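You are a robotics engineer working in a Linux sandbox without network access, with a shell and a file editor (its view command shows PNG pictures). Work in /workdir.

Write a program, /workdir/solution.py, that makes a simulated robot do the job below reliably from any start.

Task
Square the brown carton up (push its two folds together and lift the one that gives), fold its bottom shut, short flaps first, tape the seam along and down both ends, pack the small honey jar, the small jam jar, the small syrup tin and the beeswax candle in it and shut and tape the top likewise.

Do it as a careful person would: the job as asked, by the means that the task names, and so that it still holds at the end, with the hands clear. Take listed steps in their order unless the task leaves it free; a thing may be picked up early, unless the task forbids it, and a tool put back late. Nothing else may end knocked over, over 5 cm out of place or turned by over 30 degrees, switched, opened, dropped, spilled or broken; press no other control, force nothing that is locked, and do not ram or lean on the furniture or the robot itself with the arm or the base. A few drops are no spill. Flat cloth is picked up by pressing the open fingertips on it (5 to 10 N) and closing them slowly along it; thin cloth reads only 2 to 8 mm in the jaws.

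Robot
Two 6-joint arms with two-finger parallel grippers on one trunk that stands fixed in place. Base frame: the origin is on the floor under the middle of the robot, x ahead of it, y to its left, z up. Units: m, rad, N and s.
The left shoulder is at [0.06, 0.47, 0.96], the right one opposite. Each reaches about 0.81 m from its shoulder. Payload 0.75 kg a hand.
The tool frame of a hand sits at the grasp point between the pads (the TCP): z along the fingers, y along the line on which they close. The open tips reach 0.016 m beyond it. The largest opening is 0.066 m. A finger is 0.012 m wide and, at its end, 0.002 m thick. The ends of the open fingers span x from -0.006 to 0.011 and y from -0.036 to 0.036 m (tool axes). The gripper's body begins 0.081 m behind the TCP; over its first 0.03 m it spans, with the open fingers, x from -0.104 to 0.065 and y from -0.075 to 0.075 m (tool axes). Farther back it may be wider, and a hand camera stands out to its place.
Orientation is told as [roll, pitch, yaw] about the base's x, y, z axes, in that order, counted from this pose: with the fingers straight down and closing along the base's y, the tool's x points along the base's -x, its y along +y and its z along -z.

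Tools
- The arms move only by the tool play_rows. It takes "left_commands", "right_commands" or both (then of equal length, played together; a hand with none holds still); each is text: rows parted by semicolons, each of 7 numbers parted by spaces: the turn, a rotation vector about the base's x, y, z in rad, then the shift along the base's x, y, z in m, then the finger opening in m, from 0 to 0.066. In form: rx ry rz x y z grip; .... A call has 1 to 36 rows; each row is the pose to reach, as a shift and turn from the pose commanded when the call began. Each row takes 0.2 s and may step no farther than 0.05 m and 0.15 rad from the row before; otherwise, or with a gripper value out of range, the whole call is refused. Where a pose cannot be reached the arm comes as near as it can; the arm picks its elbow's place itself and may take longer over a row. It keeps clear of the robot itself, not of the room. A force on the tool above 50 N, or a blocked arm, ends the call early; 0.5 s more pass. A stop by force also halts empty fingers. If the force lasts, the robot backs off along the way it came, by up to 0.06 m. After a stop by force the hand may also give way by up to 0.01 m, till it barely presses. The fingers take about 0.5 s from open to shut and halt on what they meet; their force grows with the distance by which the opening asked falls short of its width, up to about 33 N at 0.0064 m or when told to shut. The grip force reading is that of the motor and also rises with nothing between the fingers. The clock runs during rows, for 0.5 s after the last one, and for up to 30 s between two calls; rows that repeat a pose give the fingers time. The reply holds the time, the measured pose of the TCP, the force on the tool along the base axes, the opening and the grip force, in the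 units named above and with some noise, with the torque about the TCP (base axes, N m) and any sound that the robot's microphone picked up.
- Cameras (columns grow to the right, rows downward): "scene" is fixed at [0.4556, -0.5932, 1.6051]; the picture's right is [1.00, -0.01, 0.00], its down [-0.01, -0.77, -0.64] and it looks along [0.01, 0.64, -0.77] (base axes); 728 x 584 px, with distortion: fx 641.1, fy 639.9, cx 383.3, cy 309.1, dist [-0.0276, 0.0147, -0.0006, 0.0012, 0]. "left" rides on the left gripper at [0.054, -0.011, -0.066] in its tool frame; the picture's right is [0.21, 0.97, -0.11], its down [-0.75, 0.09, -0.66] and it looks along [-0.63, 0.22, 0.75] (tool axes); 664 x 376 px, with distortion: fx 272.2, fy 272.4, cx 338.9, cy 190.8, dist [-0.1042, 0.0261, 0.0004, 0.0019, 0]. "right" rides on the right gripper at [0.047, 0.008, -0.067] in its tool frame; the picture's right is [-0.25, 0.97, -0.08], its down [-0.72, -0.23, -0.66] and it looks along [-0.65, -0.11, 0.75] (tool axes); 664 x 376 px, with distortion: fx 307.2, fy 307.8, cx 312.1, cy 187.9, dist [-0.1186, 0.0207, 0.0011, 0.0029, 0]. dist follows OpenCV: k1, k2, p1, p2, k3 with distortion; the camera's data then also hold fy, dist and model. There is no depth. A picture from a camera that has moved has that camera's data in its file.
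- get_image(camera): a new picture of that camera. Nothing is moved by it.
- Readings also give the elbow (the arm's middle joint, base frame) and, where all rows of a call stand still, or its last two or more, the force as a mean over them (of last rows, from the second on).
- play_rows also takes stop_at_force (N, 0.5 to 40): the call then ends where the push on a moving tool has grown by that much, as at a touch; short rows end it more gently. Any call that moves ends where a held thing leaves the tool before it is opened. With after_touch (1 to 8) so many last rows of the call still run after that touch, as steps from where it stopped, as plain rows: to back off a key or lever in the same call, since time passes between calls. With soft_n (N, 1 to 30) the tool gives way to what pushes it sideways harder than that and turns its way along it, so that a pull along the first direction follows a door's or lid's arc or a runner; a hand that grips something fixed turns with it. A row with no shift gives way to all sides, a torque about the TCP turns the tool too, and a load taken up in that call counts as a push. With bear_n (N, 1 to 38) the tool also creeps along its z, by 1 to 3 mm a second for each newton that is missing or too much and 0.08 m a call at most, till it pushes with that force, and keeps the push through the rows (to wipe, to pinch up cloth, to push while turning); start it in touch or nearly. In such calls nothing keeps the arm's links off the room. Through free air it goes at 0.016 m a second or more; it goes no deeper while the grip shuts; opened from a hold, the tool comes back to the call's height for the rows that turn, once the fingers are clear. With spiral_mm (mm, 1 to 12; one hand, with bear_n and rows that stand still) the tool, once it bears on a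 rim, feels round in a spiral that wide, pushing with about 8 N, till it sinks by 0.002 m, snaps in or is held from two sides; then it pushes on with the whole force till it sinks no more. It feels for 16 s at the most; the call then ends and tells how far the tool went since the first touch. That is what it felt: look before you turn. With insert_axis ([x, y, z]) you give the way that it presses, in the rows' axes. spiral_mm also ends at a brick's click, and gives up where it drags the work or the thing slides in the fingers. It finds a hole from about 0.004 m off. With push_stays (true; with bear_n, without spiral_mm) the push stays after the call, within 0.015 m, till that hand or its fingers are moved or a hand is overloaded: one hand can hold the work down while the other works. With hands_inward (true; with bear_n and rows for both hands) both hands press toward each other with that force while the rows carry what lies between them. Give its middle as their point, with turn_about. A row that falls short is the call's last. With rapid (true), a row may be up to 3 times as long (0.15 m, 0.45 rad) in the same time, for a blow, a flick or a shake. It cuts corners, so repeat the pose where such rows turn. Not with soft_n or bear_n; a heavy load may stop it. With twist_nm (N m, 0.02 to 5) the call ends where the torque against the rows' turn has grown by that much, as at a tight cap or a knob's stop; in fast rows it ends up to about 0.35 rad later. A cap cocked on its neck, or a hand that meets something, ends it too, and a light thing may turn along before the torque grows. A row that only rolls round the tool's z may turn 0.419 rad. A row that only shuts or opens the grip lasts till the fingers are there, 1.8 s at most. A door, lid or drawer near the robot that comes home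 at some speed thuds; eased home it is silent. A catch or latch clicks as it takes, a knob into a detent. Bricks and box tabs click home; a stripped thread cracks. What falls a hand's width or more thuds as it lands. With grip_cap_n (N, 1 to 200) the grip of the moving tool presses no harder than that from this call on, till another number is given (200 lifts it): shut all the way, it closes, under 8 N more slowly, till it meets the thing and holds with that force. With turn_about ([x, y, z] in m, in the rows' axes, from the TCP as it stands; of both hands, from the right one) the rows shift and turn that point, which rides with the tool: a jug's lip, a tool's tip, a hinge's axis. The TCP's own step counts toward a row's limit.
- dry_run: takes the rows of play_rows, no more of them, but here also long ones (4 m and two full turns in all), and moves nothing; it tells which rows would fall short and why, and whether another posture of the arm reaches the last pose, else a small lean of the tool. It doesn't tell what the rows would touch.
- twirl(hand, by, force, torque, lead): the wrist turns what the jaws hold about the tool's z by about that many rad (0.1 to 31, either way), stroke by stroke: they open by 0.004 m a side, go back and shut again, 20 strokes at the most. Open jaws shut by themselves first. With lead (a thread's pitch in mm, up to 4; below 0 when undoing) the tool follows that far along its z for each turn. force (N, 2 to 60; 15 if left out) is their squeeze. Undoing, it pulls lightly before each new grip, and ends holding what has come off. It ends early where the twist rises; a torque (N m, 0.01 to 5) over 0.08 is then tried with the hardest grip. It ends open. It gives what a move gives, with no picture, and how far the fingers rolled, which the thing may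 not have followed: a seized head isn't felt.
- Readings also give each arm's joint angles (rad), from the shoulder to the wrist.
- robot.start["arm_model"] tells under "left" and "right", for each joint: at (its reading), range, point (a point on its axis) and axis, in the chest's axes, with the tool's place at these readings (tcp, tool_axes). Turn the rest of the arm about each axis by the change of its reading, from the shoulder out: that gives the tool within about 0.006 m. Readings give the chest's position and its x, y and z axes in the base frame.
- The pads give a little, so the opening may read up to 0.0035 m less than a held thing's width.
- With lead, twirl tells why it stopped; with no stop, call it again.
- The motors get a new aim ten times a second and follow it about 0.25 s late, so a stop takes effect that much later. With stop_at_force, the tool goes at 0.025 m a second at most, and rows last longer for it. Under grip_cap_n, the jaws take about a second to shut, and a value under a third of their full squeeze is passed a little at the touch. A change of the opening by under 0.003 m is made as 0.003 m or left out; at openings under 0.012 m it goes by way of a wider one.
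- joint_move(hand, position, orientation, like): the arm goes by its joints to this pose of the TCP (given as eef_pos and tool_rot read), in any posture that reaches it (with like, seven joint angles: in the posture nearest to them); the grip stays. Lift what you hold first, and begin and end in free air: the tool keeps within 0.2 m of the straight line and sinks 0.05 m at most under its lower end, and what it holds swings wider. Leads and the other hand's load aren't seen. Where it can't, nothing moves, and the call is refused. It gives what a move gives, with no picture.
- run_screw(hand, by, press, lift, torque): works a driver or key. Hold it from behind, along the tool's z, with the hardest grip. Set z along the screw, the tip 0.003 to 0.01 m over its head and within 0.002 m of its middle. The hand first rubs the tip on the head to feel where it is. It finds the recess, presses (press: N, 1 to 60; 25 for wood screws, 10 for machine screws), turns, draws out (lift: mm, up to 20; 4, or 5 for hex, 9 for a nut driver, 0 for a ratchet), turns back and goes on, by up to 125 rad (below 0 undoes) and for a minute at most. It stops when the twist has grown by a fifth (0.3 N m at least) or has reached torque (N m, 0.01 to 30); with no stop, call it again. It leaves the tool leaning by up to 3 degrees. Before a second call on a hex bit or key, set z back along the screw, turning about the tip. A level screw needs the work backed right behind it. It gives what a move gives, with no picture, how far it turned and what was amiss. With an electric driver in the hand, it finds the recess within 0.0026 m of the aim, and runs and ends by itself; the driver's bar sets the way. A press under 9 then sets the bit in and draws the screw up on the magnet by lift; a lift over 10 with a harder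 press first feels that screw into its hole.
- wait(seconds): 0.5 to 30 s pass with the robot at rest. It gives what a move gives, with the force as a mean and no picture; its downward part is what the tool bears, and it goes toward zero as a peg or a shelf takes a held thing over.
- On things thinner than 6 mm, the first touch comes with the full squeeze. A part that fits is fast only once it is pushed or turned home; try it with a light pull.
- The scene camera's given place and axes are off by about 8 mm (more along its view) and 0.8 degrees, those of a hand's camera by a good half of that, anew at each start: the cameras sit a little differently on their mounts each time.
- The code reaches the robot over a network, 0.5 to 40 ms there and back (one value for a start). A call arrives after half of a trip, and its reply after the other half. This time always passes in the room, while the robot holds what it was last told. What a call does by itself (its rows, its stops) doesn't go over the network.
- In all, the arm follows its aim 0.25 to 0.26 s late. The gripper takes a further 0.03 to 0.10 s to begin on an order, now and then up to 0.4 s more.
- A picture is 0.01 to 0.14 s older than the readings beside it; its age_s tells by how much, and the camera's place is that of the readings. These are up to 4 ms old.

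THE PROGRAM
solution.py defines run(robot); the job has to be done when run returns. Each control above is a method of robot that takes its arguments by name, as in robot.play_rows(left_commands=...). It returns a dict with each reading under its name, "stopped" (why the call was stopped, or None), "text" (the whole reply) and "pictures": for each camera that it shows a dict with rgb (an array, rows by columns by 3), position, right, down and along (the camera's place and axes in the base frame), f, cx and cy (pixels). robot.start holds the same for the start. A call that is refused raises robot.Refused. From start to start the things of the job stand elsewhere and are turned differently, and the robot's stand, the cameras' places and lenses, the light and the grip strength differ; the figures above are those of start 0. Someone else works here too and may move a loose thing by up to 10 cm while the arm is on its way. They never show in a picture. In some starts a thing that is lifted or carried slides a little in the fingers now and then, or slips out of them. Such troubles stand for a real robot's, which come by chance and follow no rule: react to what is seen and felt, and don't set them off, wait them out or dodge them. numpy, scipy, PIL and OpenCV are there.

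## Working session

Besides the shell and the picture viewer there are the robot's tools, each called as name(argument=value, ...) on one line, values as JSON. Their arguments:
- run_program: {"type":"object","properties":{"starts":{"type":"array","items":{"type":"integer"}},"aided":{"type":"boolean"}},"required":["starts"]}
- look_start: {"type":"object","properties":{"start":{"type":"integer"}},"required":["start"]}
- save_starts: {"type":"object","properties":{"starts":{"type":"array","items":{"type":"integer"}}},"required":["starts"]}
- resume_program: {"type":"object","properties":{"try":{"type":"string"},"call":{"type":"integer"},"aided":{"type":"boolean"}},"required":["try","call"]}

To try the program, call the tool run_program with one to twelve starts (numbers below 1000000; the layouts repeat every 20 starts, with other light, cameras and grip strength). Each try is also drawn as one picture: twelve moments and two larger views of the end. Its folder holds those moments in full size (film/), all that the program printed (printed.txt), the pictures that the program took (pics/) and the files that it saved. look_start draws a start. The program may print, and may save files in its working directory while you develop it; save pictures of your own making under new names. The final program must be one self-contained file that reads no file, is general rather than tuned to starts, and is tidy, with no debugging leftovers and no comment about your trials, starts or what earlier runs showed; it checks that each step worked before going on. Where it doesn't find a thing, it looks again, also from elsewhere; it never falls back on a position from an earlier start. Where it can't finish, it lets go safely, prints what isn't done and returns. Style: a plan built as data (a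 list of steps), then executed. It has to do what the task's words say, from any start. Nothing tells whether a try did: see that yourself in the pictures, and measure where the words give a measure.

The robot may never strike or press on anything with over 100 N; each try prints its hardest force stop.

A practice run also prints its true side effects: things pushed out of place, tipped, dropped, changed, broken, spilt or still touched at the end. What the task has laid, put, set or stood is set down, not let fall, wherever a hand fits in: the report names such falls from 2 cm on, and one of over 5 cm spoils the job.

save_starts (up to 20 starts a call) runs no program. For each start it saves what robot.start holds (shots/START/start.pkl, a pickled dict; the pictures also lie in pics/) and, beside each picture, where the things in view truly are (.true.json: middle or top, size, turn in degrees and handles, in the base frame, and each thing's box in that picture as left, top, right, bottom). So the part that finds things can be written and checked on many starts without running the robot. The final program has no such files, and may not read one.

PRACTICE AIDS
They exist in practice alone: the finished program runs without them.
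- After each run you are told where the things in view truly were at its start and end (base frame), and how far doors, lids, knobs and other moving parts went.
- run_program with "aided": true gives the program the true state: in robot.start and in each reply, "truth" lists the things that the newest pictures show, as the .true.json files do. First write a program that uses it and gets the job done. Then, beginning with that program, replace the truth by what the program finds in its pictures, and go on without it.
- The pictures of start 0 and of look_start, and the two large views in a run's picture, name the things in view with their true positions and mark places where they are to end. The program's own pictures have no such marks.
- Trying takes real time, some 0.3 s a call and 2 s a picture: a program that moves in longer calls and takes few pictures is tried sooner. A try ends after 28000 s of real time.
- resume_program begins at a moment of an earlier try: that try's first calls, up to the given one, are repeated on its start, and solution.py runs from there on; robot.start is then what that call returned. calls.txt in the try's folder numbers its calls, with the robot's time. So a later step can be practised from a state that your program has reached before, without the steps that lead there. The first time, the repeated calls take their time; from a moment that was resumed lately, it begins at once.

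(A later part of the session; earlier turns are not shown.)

run_program(starts=[941,942,944,947,949,950,951,954,955,957])

```text
start 941: the program ran to its end; ended at 1014 s after 493 calls; force stops 0; side effects: none; picture: runs/132_start941/film.png
truly, at the start (base frame, m): small honey jar middle [0.301, -0.303, 0.765], turned -161.0 degrees; brown carton inside top [0.443, 0.015, 0.819], turned -91.0 degrees; small jam jar middle [0.469, 0.223, 0.762], turned 89.0 degrees; small syrup tin middle [0.363, 0.241, 0.766], turned 18.0 degrees; beeswax candle middle [0.487, -0.315, 0.76], turned 67.0 degrees; brown carton left bottom flap middle [0.398, 0.051, 0.74], turned to 0.0 degrees (shut 90.0, open 0.0); brown carton front bottom flap middle [0.394, 0.016, 0.733], turned to 0.0 degrees (shut 90.0, open 0.0); brown carton left wall middle [0.488, 0.05, 0.74], turned to 2.0 degrees (shut 90.0, open 0.0); brown carton back bottom flap middle [0.391, -0.154, 0.742], turned to 0.0 degrees (shut 90.0, open 0.0); brown carton left top flap middle [0.578, 0.049, 0.74], turned to 0.0 degrees (shut 90.0, open 0.0); brown carton right bottom flap middle [0.395, -0.189, 0.736], turned to -0.0 degrees (shut 90.0, open 0.0); brown carton front top flap middle [0.581, 0.014, 0.733], turned to 0.0 degrees (shut 90.0, open 0.0); brown carton back wall middle [0.485, -0.155, 0.742], turned to 178.0 degrees (shut 90.0, open 0.0); brown carton right wall middle [0.485, -0.19, 0.736], turned to 2.0 degrees (shut 90.0, open 0.0); brown carton back top flap middle [0.579, -0.156, 0.742], turned to 0.0 degrees (shut 90.0, open 0.0)
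truly, at the end (base frame, m): brown carton middle [0.463, -0.005, 0.783], turned -46.0 degrees; red tape gun middle [0.501, -0.49, 0.76], turned -28.0 degrees; brown carton back wall middle [0.343, -0.131, 0.783], turned to 92.3 degrees (shut 90.0, open 0.0); brown carton back top flap middle [0.374, -0.1, 0.834], turned to 90.2 degrees (shut 90.0, open 0.0); brown carton right top flap middle [0.457, -0.125, 0.83], turned to 90.0 degrees (shut 90.0, open 0.0); brown carton right wall middle [0.488, -0.155, 0.783], turned to 87.7 degrees (shut 90.0, open 0.0)
truly, parts that move: brown carton left bottom flap turns from 90 (shut) to 0 (open) degrees: 0 at the start, 0 to 145.6 on the way, 89.7 at the end; brown carton front bottom flap turns from 90 (shut) to 0 (open) degrees: 0 at the start, -0.4 to 90.3 on the way, 90 at the end; brown carton left wall turns from 90 (shut) to 0 (open) degrees: 2 at the start, 2 to 94.5 on the way, 87.7 at the end; brown carton back bottom flap turns from 90 (shut) to 0 (open) degrees: 0 at the start, -1.4 to 90.3 on the way, 90 at the end; brown carton left top flap turns from 90 (shut) to 0 (open) degrees: 0 at the start, 0 to 148.4 on the way, 90 at the end; brown carton right bottom flap turns from 90 (shut) to 0 (open) degrees: -0 at the start, -0 to 100.5 on the way, 89.7 at the end; brown carton front top flap turns from 90 (shut) to 0 (open) degrees: 0 at the start, -12.5 to 90.3 on the way, 90.3 at the end; brown carton back wall turns from 90 (shut) to 0 (open) degrees: 178 at the start, 85.5 to 178 on the way, 92.3 at the end
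reached clear

start 942: the program ran to its end; ended at 992 s after 464 calls; force stops 0; side effects: none; picture: runs/132_start942/film.png
truly, at the start (base frame, m): brown carton middle [0.409, 0.028, 0.732], turned -103.0 degrees; small honey jar middle [0.534, 0.169, 0.765], turned -66.0 degrees; brown carton inside top [0.365, 0.038, 0.819], turned -103.0 degrees; small jam jar middle [0.449, -0.395, 0.762], turned 15.0 degrees; small syrup tin middle [0.36, 0.229, 0.766], turned 24.0 degrees; beeswax candle middle [0.287, -0.338, 0.759], turned -17.0 degrees; brown carton left bottom flap middle [0.329, 0.083, 0.739], turned to 0.0 degrees (shut 90.0, open 0.0); brown carton back bottom flap middle [0.279, -0.116, 0.742], turned to 0.0 degrees (shut 90.0, open 0.0); brown carton front bottom flap middle [0.317, 0.05, 0.732], turned to 0.0 degrees (shut 90.0, open 0.0); brown carton back wall middle [0.37, -0.137, 0.742], turned to 178.0 degrees (shut 90.0, open 0.0); brown carton left wall middle [0.417, 0.062, 0.739], turned to 2.0 degrees (shut 90.0, open 0.0); brown carton back top flap middle [0.461, -0.159, 0.742], turned to 0.0 degrees (shut 90.0, open 0.0); brown carton left top flap middle [0.504, 0.042, 0.739], turned to 0.0 degrees (shut 90.0, open 0.0); brown carton front top flap middle [0.5, 0.007, 0.732], turned to 0.0 degrees (shut 90.0, open 0.0)
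truly, at the end (base frame, m): brown carton middle [0.421, -0.022, 0.783], turned -51.0 degrees; red tape gun middle [0.367, -0.527, 0.76], turned -56.0 degrees; brown carton right top flap middle [0.403, -0.14, 0.83], turned to 90.0 degrees (shut 90.0, open 0.0); brown carton back top flap middle [0.322, -0.106, 0.834], turned to 90.2 degrees (shut 90.0, open 0.0); brown carton right wall middle [0.43, -0.173, 0.783], turned to 88.6 degrees (shut 90.0, open 0.0); brown carton back wall middle [0.288, -0.133, 0.783], turned to 91.4 degrees (shut 90.0, open 0.0)
truly, parts that move: brown carton left bottom flap turns from 90 (shut) to 0 (open) degrees: 0 at the start, 0 to 149 on the way, 89.7 at the end; brown carton back bottom flap turns from 90 (shut) to 0 (open) degrees: 0 at the start, -2.1 to 90.3 on the way, 90 at the end; brown carton front bottom flap turns from 90 (shut) to 0 (open) degrees: 0 at the start, -0.4 to 90.3 on the way, 90 at the end; brown carton back wall turns from 90 (shut) to 0 (open) degrees: 178 at the start, 83.3 to 178 on the way, 91.4 at the end; brown carton left wall turns from 90 (shut) to 0 (open) degrees: 2 at the start, 2 to 96.7 on the way, 88.6 at the end; brown carton back top flap turns from 90 (shut) to 0 (open) degrees: 0 at the start, -11.3 to 90.3 on the way, 90.2 at the end; brown carton left top flap turns from 90 (shut) to 0 (open) degrees: 0 at the start, 0 to 149 on the way, 90 at the end; brown carton front top flap turns from 90 (shut) to 0 (open) degrees: 0 at the start, -12.6 to 90.3 on the way, 90.3 at the end
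reached clear

start 944: the program ran to its end; ended at 1229 s after 557 calls; force stops 0; side effects: none; picture: runs/132_start944/film.png
truly, at the start (base frame, m): small honey jar middle [0.519, -0.234, 0.778], turned -9.0 degrees; brown carton inside top [0.426, 0.141, 0.832], turned -92.0 degrees; small jam jar middle [0.287, 0.295, 0.775], turned -81.0 degrees; small syrup tin middle [0.471, 0.38, 0.779], turned 126.0 degrees; beeswax candle middle [0.35, -0.257, 0.773], turned 48.0 degrees; brown carton back bottom flap middle [0.37, -0.027, 0.755], turned to 0.0 degrees (shut 90.0, open 0.0); brown carton right bottom flap middle [0.372, -0.062, 0.748], turned to -0.0 degrees (shut 90.0, open 0.0); brown carton back wall middle [0.464, -0.031, 0.755], turned to 178.0 degrees (shut 90.0, open 0.0); brown carton right wall middle [0.462, -0.066, 0.748], turned to 2.0 degrees (shut 90.0, open 0.0); brown carton left bottom flap middle [0.382, 0.178, 0.752], turned to 0.0 degrees (shut 90.0, open 0.0); brown carton front bottom flap middle [0.376, 0.143, 0.745], turned to 0.0 degrees (shut 90.0, open 0.0); brown carton left wall middle [0.472, 0.174, 0.752], turned to 2.0 degrees (shut 90.0, open 0.0); brown carton back top flap middle [0.557, -0.034, 0.755], turned to 0.0 degrees (shut 90.0, open 0.0); brown carton right top flap middle [0.552, -0.069, 0.748], turned to -0.0 degrees (shut 90.0, open 0.0); brown carton left top flap middle [0.561, 0.171, 0.752], turned to 0.0 degrees (shut 90.0, open 0.0)
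truly, at the end (base frame, m): brown carton middle [0.467, -0.011, 0.796], turned -47.0 degrees; red tape gun middle [0.485, -0.405, 0.773], turned 21.0 degrees; brown carton back wall middle [0.341, -0.13, 0.796], turned to 90.7 degrees (shut 90.0, open 0.0); brown carton back top flap middle [0.373, -0.101, 0.847], turned to 90.2 degrees (shut 90.0, open 0.0); brown carton right top flap middle [0.457, -0.129, 0.843], turned to 90.0 degrees (shut 90.0, open 0.0); brown carton right wall middle [0.487, -0.16, 0.796], turned to 89.3 degrees (shut 90.0, open 0.0)
truly, parts that move: brown carton back bottom flap turns from 90 (shut) to 0 (open) degrees: 0 at the start, -2.3 to 90.3 on the way, 90 at the end; brown carton right bottom flap turns from 90 (shut) to 0 (open) degrees: -0 at the start, -0 to 100 on the way, 89.7 at the end; brown carton back wall turns from 90 (shut) to 0 (open) degrees: 178 at the start, 85.4 to 178 on the way, 90.7 at the end; brown carton right wall turns from 90 (shut) to 0 (open) degrees: 2 at the start, 2 to 94.6 on the way, 89.3 at the end; brown carton left bottom flap turns from 90 (shut) to 0 (open) degrees: 0 at the start, 0 to 149.1 on the way, 89.7 at the end; brown carton front bottom flap turns from 90 (shut) to 0 (open) degrees: 0 at the start, -0.1 to 90.3 on the way, 90 at the end; brown carton left wall turns from 90 (shut) to 0 (open) degrees: 2 at the start, 2 to 94.6 on the way, 89.3 at the end; brown carton back top flap turns from 90 (shut) to 0 (open) degrees: 0 at the start, -11.1 to 90.3 on the way, 90.2 at the end
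Could not tape the bottom: the tape has gaps
reached clear

start 947: the program ran to its end; ended at 965 s after 460 calls; force stops 0; side effects: none; picture: runs/132_start947/film.png
truly, at the start (base frame, m): small honey jar middle [0.351, 0.247, 0.775], turned -174.0 degrees; brown carton inside top [0.392, 0.017, 0.829], turned -102.0 degrees; small jam jar middle [0.483, 0.26, 0.772], turned 170.0 degrees; small syrup tin middle [0.303, -0.389, 0.776], turned 125.0 degrees; beeswax candle middle [0.565, -0.293, 0.77], turned 32.0 degrees; brown carton back bottom flap middle [0.308, -0.139, 0.752], turned to 0.0 degrees (shut 90.0, open 0.0); brown carton back wall middle [0.4, -0.158, 0.752], turned to 178.0 degrees (shut 90.0, open 0.0); brown carton right bottom flap middle [0.305, -0.174, 0.746], turned to -0.0 degrees (shut 90.0, open 0.0); brown carton right wall middle [0.393, -0.193, 0.746], turned to 2.0 degrees (shut 90.0, open 0.0); brown carton back top flap middle [0.492, -0.178, 0.752], turned to 0.0 degrees (shut 90.0, open 0.0); brown carton left bottom flap middle [0.354, 0.061, 0.75], turned to 0.0 degrees (shut 90.0, open 0.0); brown carton front bottom flap middle [0.343, 0.027, 0.743], turned to 0.0 degrees (shut 90.0, open 0.0); brown carton right top flap middle [0.481, -0.211, 0.746], turned to -0.0 degrees (shut 90.0, open 0.0); brown carton left wall middle [0.442, 0.042, 0.75], turned to 2.0 degrees (shut 90.0, open 0.0); brown carton front top flap middle [0.527, -0.011, 0.743], turned to 0.0 degrees (shut 90.0, open 0.0); brown carton left top flap middle [0.53, 0.024, 0.75], turned to 0.0 degrees (shut 90.0, open 0.0)
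truly, at the end (base frame, m): brown carton middle [0.474, -0.002, 0.793], turned -46.0 degrees; red tape gun middle [0.516, -0.481, 0.77], turned -64.0 degrees; brown carton back wall middle [0.352, -0.126, 0.793], turned to 91.6 degrees (shut 90.0, open 0.0); brown carton back top flap middle [0.383, -0.096, 0.844], turned to 90.2 degrees (shut 90.0, open 0.0); brown carton right top flap middle [0.466, -0.121, 0.84], turned to 90.0 degrees (shut 90.0, open 0.0); brown carton right wall middle [0.497, -0.152, 0.793], turned to 88.4 degrees (shut 90.0, open 0.0)
truly, parts that move: brown carton back bottom flap turns from 90 (shut) to 0 (open) degrees: 0 at the start, -2.2 to 90.3 on the way, 90 at the end; brown carton back wall turns from 90 (shut) to 0 (open) degrees: 178 at the start, 80.8 to 178 on the way, 91.6 at the end; brown carton right bottom flap turns from 90 (shut) to 0 (open) degrees: -0 at the start, -0 to 100.9 on the way, 89.7 at the end; brown carton right wall turns from 90 (shut) to 0 (open) degrees: 2 at the start, 2 to 99.2 on the way, 88.4 at the end; brown carton back top flap turns from 90 (shut) to 0 (open) degrees: 0 at the start, -10.8 to 90.3 on the way, 90.2 at the end; brown carton left bottom flap turns from 90 (shut) to 0 (open) degrees: 0 at the start, 0 to 147.4 on the way, 89.7 at the end; brown carton front bottom flap turns from 90 (shut) to 0 (open) degrees: 0 at the start, -1.2 to 90.3 on the way, 90 at the end; brown carton right top flap turns from 90 (shut) to 0 (open) degrees: -0 at the start, -0 to 101.3 on the way, 90 at the end
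reached clear

start 949: the program ran to its end; ended at 962 s after 464 calls; force stops 0; side effects: none; picture: runs/132_start949/film.png
truly, at the start (base frame, m): brown carton middle [0.429, 0.01, 0.743], turned -112.0 degrees; small honey jar middle [0.387, 0.233, 0.775], turned -74.0 degrees; brown carton inside top [0.387, 0.027, 0.829], turned -112.0 degrees; small jam jar middle [0.466, 0.24, 0.772], turned -72.0 degrees; small syrup tin middle [0.367, -0.34, 0.776], turned -41.0 degrees; beeswax candle middle [0.488, -0.382, 0.771], turned 66.0 degrees; brown carton back wall middle [0.364, -0.147, 0.752], turned to 178.0 degrees (shut 90.0, open 0.0); brown carton back bottom flap middle [0.277, -0.111, 0.752], turned to 0.0 degrees (shut 90.0, open 0.0); brown carton left bottom flap middle [0.359, 0.077, 0.749], turned to 0.0 degrees (shut 90.0, open 0.0); brown carton back top flap middle [0.451, -0.183, 0.752], turned to 0.0 degrees (shut 90.0, open 0.0); brown carton front bottom flap middle [0.342, 0.046, 0.743], turned to 0.0 degrees (shut 90.0, open 0.0); brown carton left wall middle [0.442, 0.042, 0.749], turned to 2.0 degrees (shut 90.0, open 0.0); brown carton front top flap middle [0.515, -0.026, 0.743], turned to 0.0 degrees (shut 90.0, open 0.0); brown carton left top flap middle [0.525, 0.008, 0.749], turned to 0.0 degrees (shut 90.0, open 0.0); carton leaflet middle [0.723, -0.074, 0.873], turned -105.0 degrees
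truly, at the end (base frame, m): brown carton middle [0.433, -0.017, 0.793], turned -51.0 degrees; red tape gun middle [0.477, -0.528, 0.77], turned -54.0 degrees; brown carton right top flap middle [0.417, -0.137, 0.84], turned to 90.0 degrees (shut 90.0, open 0.0); brown carton back top flap middle [0.336, -0.105, 0.844], turned to 90.2 degrees (shut 90.0, open 0.0); brown carton back wall middle [0.303, -0.133, 0.793], turned to 92.3 degrees (shut 90.0, open 0.0); brown carton right wall middle [0.445, -0.169, 0.793], turned to 87.7 degrees (shut 90.0, open 0.0)
truly, parts that move: brown carton back wall turns from 90 (shut) to 0 (open) degrees: 178 at the start, 83.7 to 178 on the way, 92.3 at the end; brown carton back bottom flap turns from 90 (shut) to 0 (open) degrees: 0 at the start, -1.4 to 90.3 on the way, 90 at the end; brown carton left bottom flap turns from 90 (shut) to 0 (open) degrees: 0 at the start, 0 to 129.1 on the way, 89.7 at the end; brown carton back top flap turns from 90 (shut) to 0 (open) degrees: 0 at the start, -11.3 to 90.3 on the way, 90.2 at the end; brown carton front bottom flap turns from 90 (shut) to 0 (open) degrees: 0 at the start, -1.4 to 90.3 on the way, 90 at the end; brown carton left wall turns from 90 (shut) to 0 (open) degrees: 2 at the start, 2 to 96.3 on the way, 87.7 at the end; brown carton front top flap turns from 90 (shut) to 0 (open) degrees: 0 at the start, -13 to 90.3 on the way, 90.3 at the end; brown carton left top flap turns from 90 (shut) to 0 (open) degrees: 0 at the start, 0 to 148.6 on the way, 90 at the end
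reached clear

start 950: the program ran to its end; ended at 984 s after 453 calls; force stops 0; side effects: none; picture: runs/132_start950/film.png
truly, at the start (base frame, m): brown carton middle [0.432, 0.001, 0.741], turned -101.0 degrees; small honey jar middle [0.551, -0.329, 0.773], turned -87.0 degrees; brown carton inside top [0.389, 0.01, 0.827], turned -101.0 degrees; small jam jar middle [0.328, 0.307, 0.77], turned -108.0 degrees; small syrup tin middle [0.553, 0.254, 0.774], turned 112.0 degrees; beeswax candle middle [0.384, -0.319, 0.768], turned -48.0 degrees; brown carton back wall middle [0.399, -0.165, 0.75], turned to 178.0 degrees (shut 90.0, open 0.0); brown carton back bottom flap middle [0.307, -0.147, 0.75], turned to 0.0 degrees (shut 90.0, open 0.0); brown carton back top flap middle [0.491, -0.184, 0.75], turned to 0.0 degrees (shut 90.0, open 0.0); brown carton left bottom flap middle [0.351, 0.053, 0.747], turned to 0.0 degrees (shut 90.0, open 0.0); brown carton front bottom flap middle [0.34, 0.02, 0.741], turned to 0.0 degrees (shut 90.0, open 0.0); brown carton left wall middle [0.439, 0.036, 0.747], turned to 2.0 degrees (shut 90.0, open 0.0); brown carton front top flap middle [0.524, -0.017, 0.741], turned to 0.0 degrees (shut 90.0, open 0.0); brown carton left top flap middle [0.527, 0.018, 0.747], turned to 0.0 degrees (shut 90.0, open 0.0); carton leaflet middle [0.743, -0.152, 0.871], turned -99.0 degrees; red tape gun middle [0.409, -0.478, 0.768], turned -16.0 degrees
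truly, at the end (base frame, m): brown carton middle [0.449, -0.01, 0.791], turned -49.0 degrees; red tape gun middle [0.405, -0.479, 0.768], turned -15.0 degrees; brown carton back top flap middle [0.351, -0.096, 0.842], turned to 90.2 degrees (shut 90.0, open 0.0); brown carton back wall middle [0.318, -0.124, 0.791], turned to 90.1 degrees (shut 90.0, open 0.0); brown carton right top flap middle [0.435, -0.127, 0.838], turned to 90.0 degrees (shut 90.0, open 0.0); brown carton right wall middle [0.464, -0.159, 0.791], turned to 89.9 degrees (shut 90.0, open 0.0)
truly, parts that move: brown carton back wall turns from 90 (shut) to 0 (open) degrees: 178 at the start, 78.9 to 178 on the way, 90.1 at the end; brown carton back bottom flap turns from 90 (shut) to 0 (open) degrees: 0 at the start, -3 to 90.3 on the way, 90 at the end; brown carton back top flap turns from 90 (shut) to 0 (open) degrees: 0 at the start, -11 to 90.3 on the way, 90.2 at the end; brown carton left bottom flap turns from 90 (shut) to 0 (open) degrees: 0 at the start, 0 to 148.7 on the way, 89.7 at the end; brown carton front bottom flap turns from 90 (shut) to 0 (open) degrees: 0 at the start, -0.9 to 90.3 on the way, 90 at the end; brown carton left wall turns from 90 (shut) to 0 (open) degrees: 2 at the start, 2 to 101.1 on the way, 89.9 at the end; brown carton front top flap turns from 90 (shut) to 0 (open) degrees: 0 at the start, -12.5 to 90.3 on the way, 90.3 at the end; brown carton left top flap turns from 90 (shut) to 0 (open) degrees: 0 at the start, 0 to 149.4 on the way, 90 at the end
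reached clear

start 951: the program ran to its end; ended at 1051 s after 491 calls; force stops 0; side effects: none; picture: runs/132_start951/film.png
truly, at the start (base frame, m): brown carton middle [0.381, -0.037, 0.746], turned -85.0 degrees; small honey jar middle [0.366, -0.356, 0.779], turned -151.0 degrees; brown carton inside top [0.337, -0.041, 0.833], turned -85.0 degrees; small jam jar middle [0.637, -0.384, 0.776], turned 58.0 degrees; small syrup tin middle [0.475, 0.291, 0.78], turned 8.0 degrees; beeswax candle middle [0.436, 0.157, 0.773], turned 2.0 degrees; brown carton left bottom flap middle [0.289, -0.009, 0.753], turned to 0.0 degrees (shut 90.0, open 0.0); brown carton back bottom flap middle [0.301, -0.214, 0.756], turned to 0.0 degrees (shut 90.0, open 0.0); brown carton left wall middle [0.378, -0.002, 0.753], turned to 2.0 degrees (shut 90.0, open 0.0); brown carton front bottom flap middle [0.287, -0.045, 0.746], turned to 0.0 degrees (shut 90.0, open 0.0); brown carton back wall middle [0.395, -0.206, 0.756], turned to 178.0 degrees (shut 90.0, open 0.0); brown carton left top flap middle [0.468, 0.005, 0.753], turned to 0.0 degrees (shut 90.0, open 0.0); brown carton back top flap middle [0.488, -0.199, 0.756], turned to 0.0 degrees (shut 90.0, open 0.0); brown carton front top flap middle [0.475, -0.029, 0.746], turned to 0.0 degrees (shut 90.0, open 0.0)
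truly, at the end (base frame, m): brown carton middle [0.408, -0.022, 0.797], turned -50.0 degrees; red tape gun middle [0.384, -0.519, 0.774], turned 1.0 degrees; brown carton right top flap middle [0.393, -0.141, 0.844], turned to 90.0 degrees (shut 90.0, open 0.0); brown carton back top flap middle [0.312, -0.11, 0.847], turned to 90.2 degrees (shut 90.0, open 0.0); brown carton right wall middle [0.422, -0.173, 0.797], turned to 88.2 degrees (shut 90.0, open 0.0); brown carton back wall middle [0.279, -0.137, 0.797], turned to 91.8 degrees (shut 90.0, open 0.0); brown carton front top flap middle [0.375, -0.05, 0.847], turned to 90.3 degrees (shut 90.0, open 0.0)
truly, parts that move: brown carton left bottom flap turns from 90 (shut) to 0 (open) degrees: 0 at the start, 0 to 137 on the way, 89.7 at the end; brown carton back bottom flap turns from 90 (shut) to 0 (open) degrees: 0 at the start, -1 to 90.3 on the way, 90 at the end; brown carton left wall turns from 90 (shut) to 0 (open) degrees: 2 at the start, 2 to 96.8 on the way, 88.2 at the end; brown carton front bottom flap turns from 90 (shut) to 0 (open) degrees: 0 at the start, -0.7 to 90.3 on the way, 90 at the end; brown carton back wall turns from 90 (shut) to 0 (open) degrees: 178 at the start, 83.2 to 178 on the way, 91.8 at the end; brown carton left top flap turns from 90 (shut) to 0 (open) degrees: 0 at the start, 0 to 148.8 on the way, 90 at the end; brown carton back top flap turns from 90 (shut) to 0 (open) degrees: 0 at the start, -11.4 to 90.3 on the way, 90.2 at the end; brown carton front top flap turns from 90 (shut) to 0 (open) degrees: 0 at the start, -12.7 to 90.3 on the way, 90.3 at the end
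reached clear

start 954: the program ran to its end; ended at 1016 s after 465 calls; force stops 0; side effects: none; picture: runs/132_start954/film.png
truly, at the start (base frame, m): brown carton middle [0.427, 0.095, 0.736], turned -103.0 degrees; small honey jar middle [0.278, 0.257, 0.768], turned 31.0 degrees; brown carton inside top [0.383, 0.105, 0.823], turned -103.0 degrees; small jam jar middle [0.535, -0.313, 0.765], turned -167.0 degrees; small syrup tin middle [0.387, 0.31, 0.77], turned -9.0 degrees; beeswax candle middle [0.296, -0.29, 0.763], turned 106.0 degrees; brown carton back wall middle [0.388, -0.07, 0.746], turned to 178.0 degrees (shut 90.0, open 0.0); brown carton back bottom flap middle [0.297, -0.049, 0.746], turned to 0.0 degrees (shut 90.0, open 0.0); brown carton right bottom flap middle [0.292, -0.084, 0.739], turned to -0.0 degrees (shut 90.0, open 0.0); brown carton back top flap middle [0.479, -0.092, 0.746], turned to 0.0 degrees (shut 90.0, open 0.0); brown carton front bottom flap middle [0.335, 0.117, 0.736], turned to 0.0 degrees (shut 90.0, open 0.0); brown carton left bottom flap middle [0.347, 0.15, 0.743], turned to 0.0 degrees (shut 90.0, open 0.0); brown carton left wall middle [0.435, 0.129, 0.743], turned to 2.0 degrees (shut 90.0, open 0.0); brown carton front top flap middle [0.518, 0.074, 0.736], turned to 0.0 degrees (shut 90.0, open 0.0); brown carton left top flap middle [0.522, 0.109, 0.743], turned to 0.0 degrees (shut 90.0, open 0.0); red tape gun middle [0.425, -0.421, 0.763], turned -2.0 degrees
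truly, at the end (base frame, m): brown carton middle [0.465, -0.003, 0.786], turned -45.0 degrees; red tape gun middle [0.418, -0.422, 0.763], turned -2.0 degrees; brown carton back wall middle [0.345, -0.129, 0.786], turned to 91.2 degrees (shut 90.0, open 0.0); brown carton back top flap middle [0.375, -0.098, 0.837], turned to 90.2 degrees (shut 90.0, open 0.0); brown carton right top flap middle [0.46, -0.122, 0.833], turned to 90.0 degrees (shut 90.0, open 0.0); brown carton right wall middle [0.491, -0.152, 0.786], turned to 88.8 degrees (shut 90.0, open 0.0)
truly, parts that move: brown carton back wall turns from 90 (shut) to 0 (open) degrees: 178 at the start, 83.9 to 178 on the way, 91.2 at the end; brown carton back bottom flap turns from 90 (shut) to 0 (open) degrees: 0 at the start, -1.8 to 90.3 on the way, 90 at the end; brown carton right bottom flap turns from 90 (shut) to 0 (open) degrees: -0 at the start, -0 to 96.7 on the way, 89.7 at the end; brown carton back top flap turns from 90 (shut) to 0 (open) degrees: 0 at the start, -11.8 to 90.3 on the way, 90.2 at the end; brown carton front bottom flap turns from 90 (shut) to 0 (open) degrees: 0 at the start, 0 to 90.3 on the way, 90 at the end; brown carton left bottom flap turns from 90 (shut) to 0 (open) degrees: 0 at the start, 0 to 150.6 on the way, 89.7 at the end; brown carton left wall turns from 90 (shut) to 0 (open) degrees: 2 at the start, 2 to 96.1 on the way, 88.8 at the end; brown carton front top flap turns from 90 (shut) to 0 (open) degrees: 0 at the start, -11.8 to 90.3 on the way, 90.3 at the end
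reached clear

start 955: the program ran to its end; ended at 728 s after 294 calls; force stops 0; side effects: none; picture: runs/132_start955/film.png
truly, at the start (base frame, m): brown carton middle [0.446, -0.018, 0.733], turned -98.0 degrees; small honey jar middle [0.365, -0.369, 0.765], turned -106.0 degrees; brown carton inside top [0.402, -0.012, 0.82], turned -98.0 degrees; small jam jar middle [0.65, 0.203, 0.762], turned -90.0 degrees; small syrup tin middle [0.668, -0.295, 0.767], turned -20.0 degrees; beeswax candle middle [0.512, 0.196, 0.761], turned -111.0 degrees; brown carton back wall middle [0.421, -0.186, 0.743], turned to 178.0 degrees (shut 90.0, open 0.0); brown carton back bottom flap middle [0.328, -0.173, 0.743], turned to 0.0 degrees (shut 90.0, open 0.0); brown carton back top flap middle [0.514, -0.2, 0.743], turned to 0.0 degrees (shut 90.0, open 0.0); brown carton front bottom flap middle [0.353, -0.005, 0.733], turned to 0.0 degrees (shut 90.0, open 0.0); brown carton left wall middle [0.451, 0.016, 0.74], turned to 2.0 degrees (shut 90.0, open 0.0); brown carton left bottom flap middle [0.362, 0.03, 0.74], turned to 0.0 degrees (shut 90.0, open 0.0); brown carton front top flap middle [0.539, -0.032, 0.733], turned to 0.0 degrees (shut 90.0, open 0.0); brown carton left top flap middle [0.54, 0.003, 0.74], turned to 0.0 degrees (shut 90.0, open 0.0)
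truly, at the end (base frame, m): small honey jar middle [0.313, -0.434, 0.765], turned -106.0 degrees; brown carton inside top [0.404, -0.012, 0.82], turned -90.0 degrees; small jam jar middle [0.65, 0.203, 0.762], turned -90.0 degrees; small syrup tin middle [0.668, -0.295, 0.767], turned -20.0 degrees; beeswax candle middle [0.571, 0.256, 0.761], turned -111.0 degrees; brown carton right wall middle [0.448, -0.138, 0.82], turned to 87.8 degrees (shut 90.0, open 0.0); brown carton right bottom flap middle [0.401, -0.094, 0.821], turned to 89.9 degrees (shut 90.0, open 0.0); brown carton left wall middle [0.45, 0.106, 0.82], turned to 87.8 degrees (shut 90.0, open 0.0); red tape gun middle [0.589, -0.526, 0.76], turned -39.0 degrees
truly, parts that move: brown carton back wall turns from 90 (shut) to 0 (open) degrees: 178 at the start, 85.4 to 178 on the way, 92.2 at the end; brown carton back bottom flap turns from 90 (shut) to 0 (open) degrees: 0 at the start, -1 to 90.3 on the way, 90.2 at the end; brown carton back top flap turns from 90 (shut) to 0 (open) degrees: 0 at the start, -0.4 to 2.9 on the way, 1.3 at the end; brown carton front bottom flap turns from 90 (shut) to 0 (open) degrees: 0 at the start, -1.4 to 90.3 on the way, 90.2 at the end; brown carton left wall turns from 90 (shut) to 0 (open) degrees: 2 at the start, 2 to 94.6 on the way, 87.8 at the end; brown carton left bottom flap turns from 90 (shut) to 0 (open) degrees: 0 at the start, 0 to 139.7 on the way, 89.9 at the end; brown carton front top flap turns from 90 (shut) to 0 (open) degrees: 0 at the start, -0.8 to 1.8 on the way, 1.1 at the end; brown carton left top flap turns from 90 (shut) to 0 (open) degrees: 0 at the start, 0 to 0 on the way, 0 at the end
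Could not bend the top's long flaps out: the fingers missed the flap
Could not bend the top's long flaps out: the carton is not to be seen as it should be
Could not bend the top's long flaps out: the carton is not to be seen as it should be
Could not bend the top's long flaps out: the carton is not to be seen as it should be
Could not bend the top's long flaps out: the carton is not to be seen as it should be
NOT DONE flare

start 957: the program ran to its end; ended at 999 s after 472 calls; force stops 0; side effects: none; picture: runs/132_start957/film.png
truly, at the start (base frame, m): brown carton middle [0.462, -0.03, 0.736], turned -112.0 degrees; small honey jar middle [0.543, 0.199, 0.768], turned -14.0 degrees; brown carton inside top [0.42, -0.013, 0.823], turned -112.0 degrees; small jam jar middle [0.362, -0.368, 0.765], turned 153.0 degrees; small syrup tin middle [0.6, -0.336, 0.77], turned 118.0 degrees; beeswax candle middle [0.634, 0.213, 0.762], turned -167.0 degrees; brown carton back bottom flap middle [0.311, -0.152, 0.746], turned to 0.0 degrees (shut 90.0, open 0.0); brown carton left bottom flap middle [0.392, 0.036, 0.743], turned to 0.0 degrees (shut 90.0, open 0.0); brown carton front bottom flap middle [0.375, 0.005, 0.736], turned to 0.0 degrees (shut 90.0, open 0.0); brown carton back wall middle [0.398, -0.188, 0.746], turned to 178.0 degrees (shut 90.0, open 0.0); brown carton left wall middle [0.475, 0.002, 0.743], turned to 2.0 degrees (shut 90.0, open 0.0); brown carton back top flap middle [0.485, -0.223, 0.746], turned to 0.0 degrees (shut 90.0, open 0.0); brown carton front top flap middle [0.549, -0.066, 0.736], turned to 0.0 degrees (shut 90.0, open 0.0); brown carton left top flap middle [0.558, -0.032, 0.743], turned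 to 0.0 degrees (shut 90.0, open 0.0)
truly, at the end (base frame, m): brown carton middle [0.459, -0.011, 0.786], turned -47.0 degrees; brown carton back wall middle [0.336, -0.133, 0.786], turned to 91.6 degrees (shut 90.0, open 0.0); brown carton back top flap middle [0.367, -0.104, 0.837], turned to 90.2 degrees (shut 90.0, open 0.0); red tape gun middle [0.537, -0.538, 0.763], turned -25.0 degrees; brown carton right wall middle [0.481, -0.16, 0.786], turned to 88.4 degrees (shut 90.0, open 0.0)
truly, parts that move: brown carton back bottom flap turns from 90 (shut) to 0 (open) degrees: 0 at the start, -1.3 to 90.3 on the way, 90 at the end; brown carton left bottom flap turns from 90 (shut) to 0 (open) degrees: 0 at the start, 0 to 134.7 on the way, 89.7 at the end; brown carton front bottom flap turns from 90 (shut) to 0 (open) degrees: 0 at the start, -1.5 to 90.3 on the way, 90 at the end; brown carton back wall turns from 90 (shut) to 0 (open) degrees: 178 at the start, 83.9 to 178 on the way, 91.6 at the end; brown carton left wall turns from 90 (shut) to 0 (open) degrees: 2 at the start, 2 to 96.1 on the way, 88.4 at the end; brown carton back top flap turns from 90 (shut) to 0 (open) degrees: 0 at the start, -10.1 to 90.3 on the way, 90.2 at the end; brown carton front top flap turns from 90 (shut) to 0 (open) degrees: 0 at the start, -10.1 to 90.3 on the way, 90.3 at the end; brown carton left top flap turns from 90 (shut) to 0 (open) degrees: 0 at the start, 0 to 148.7 on the way, 90 at the end
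reached clear
```

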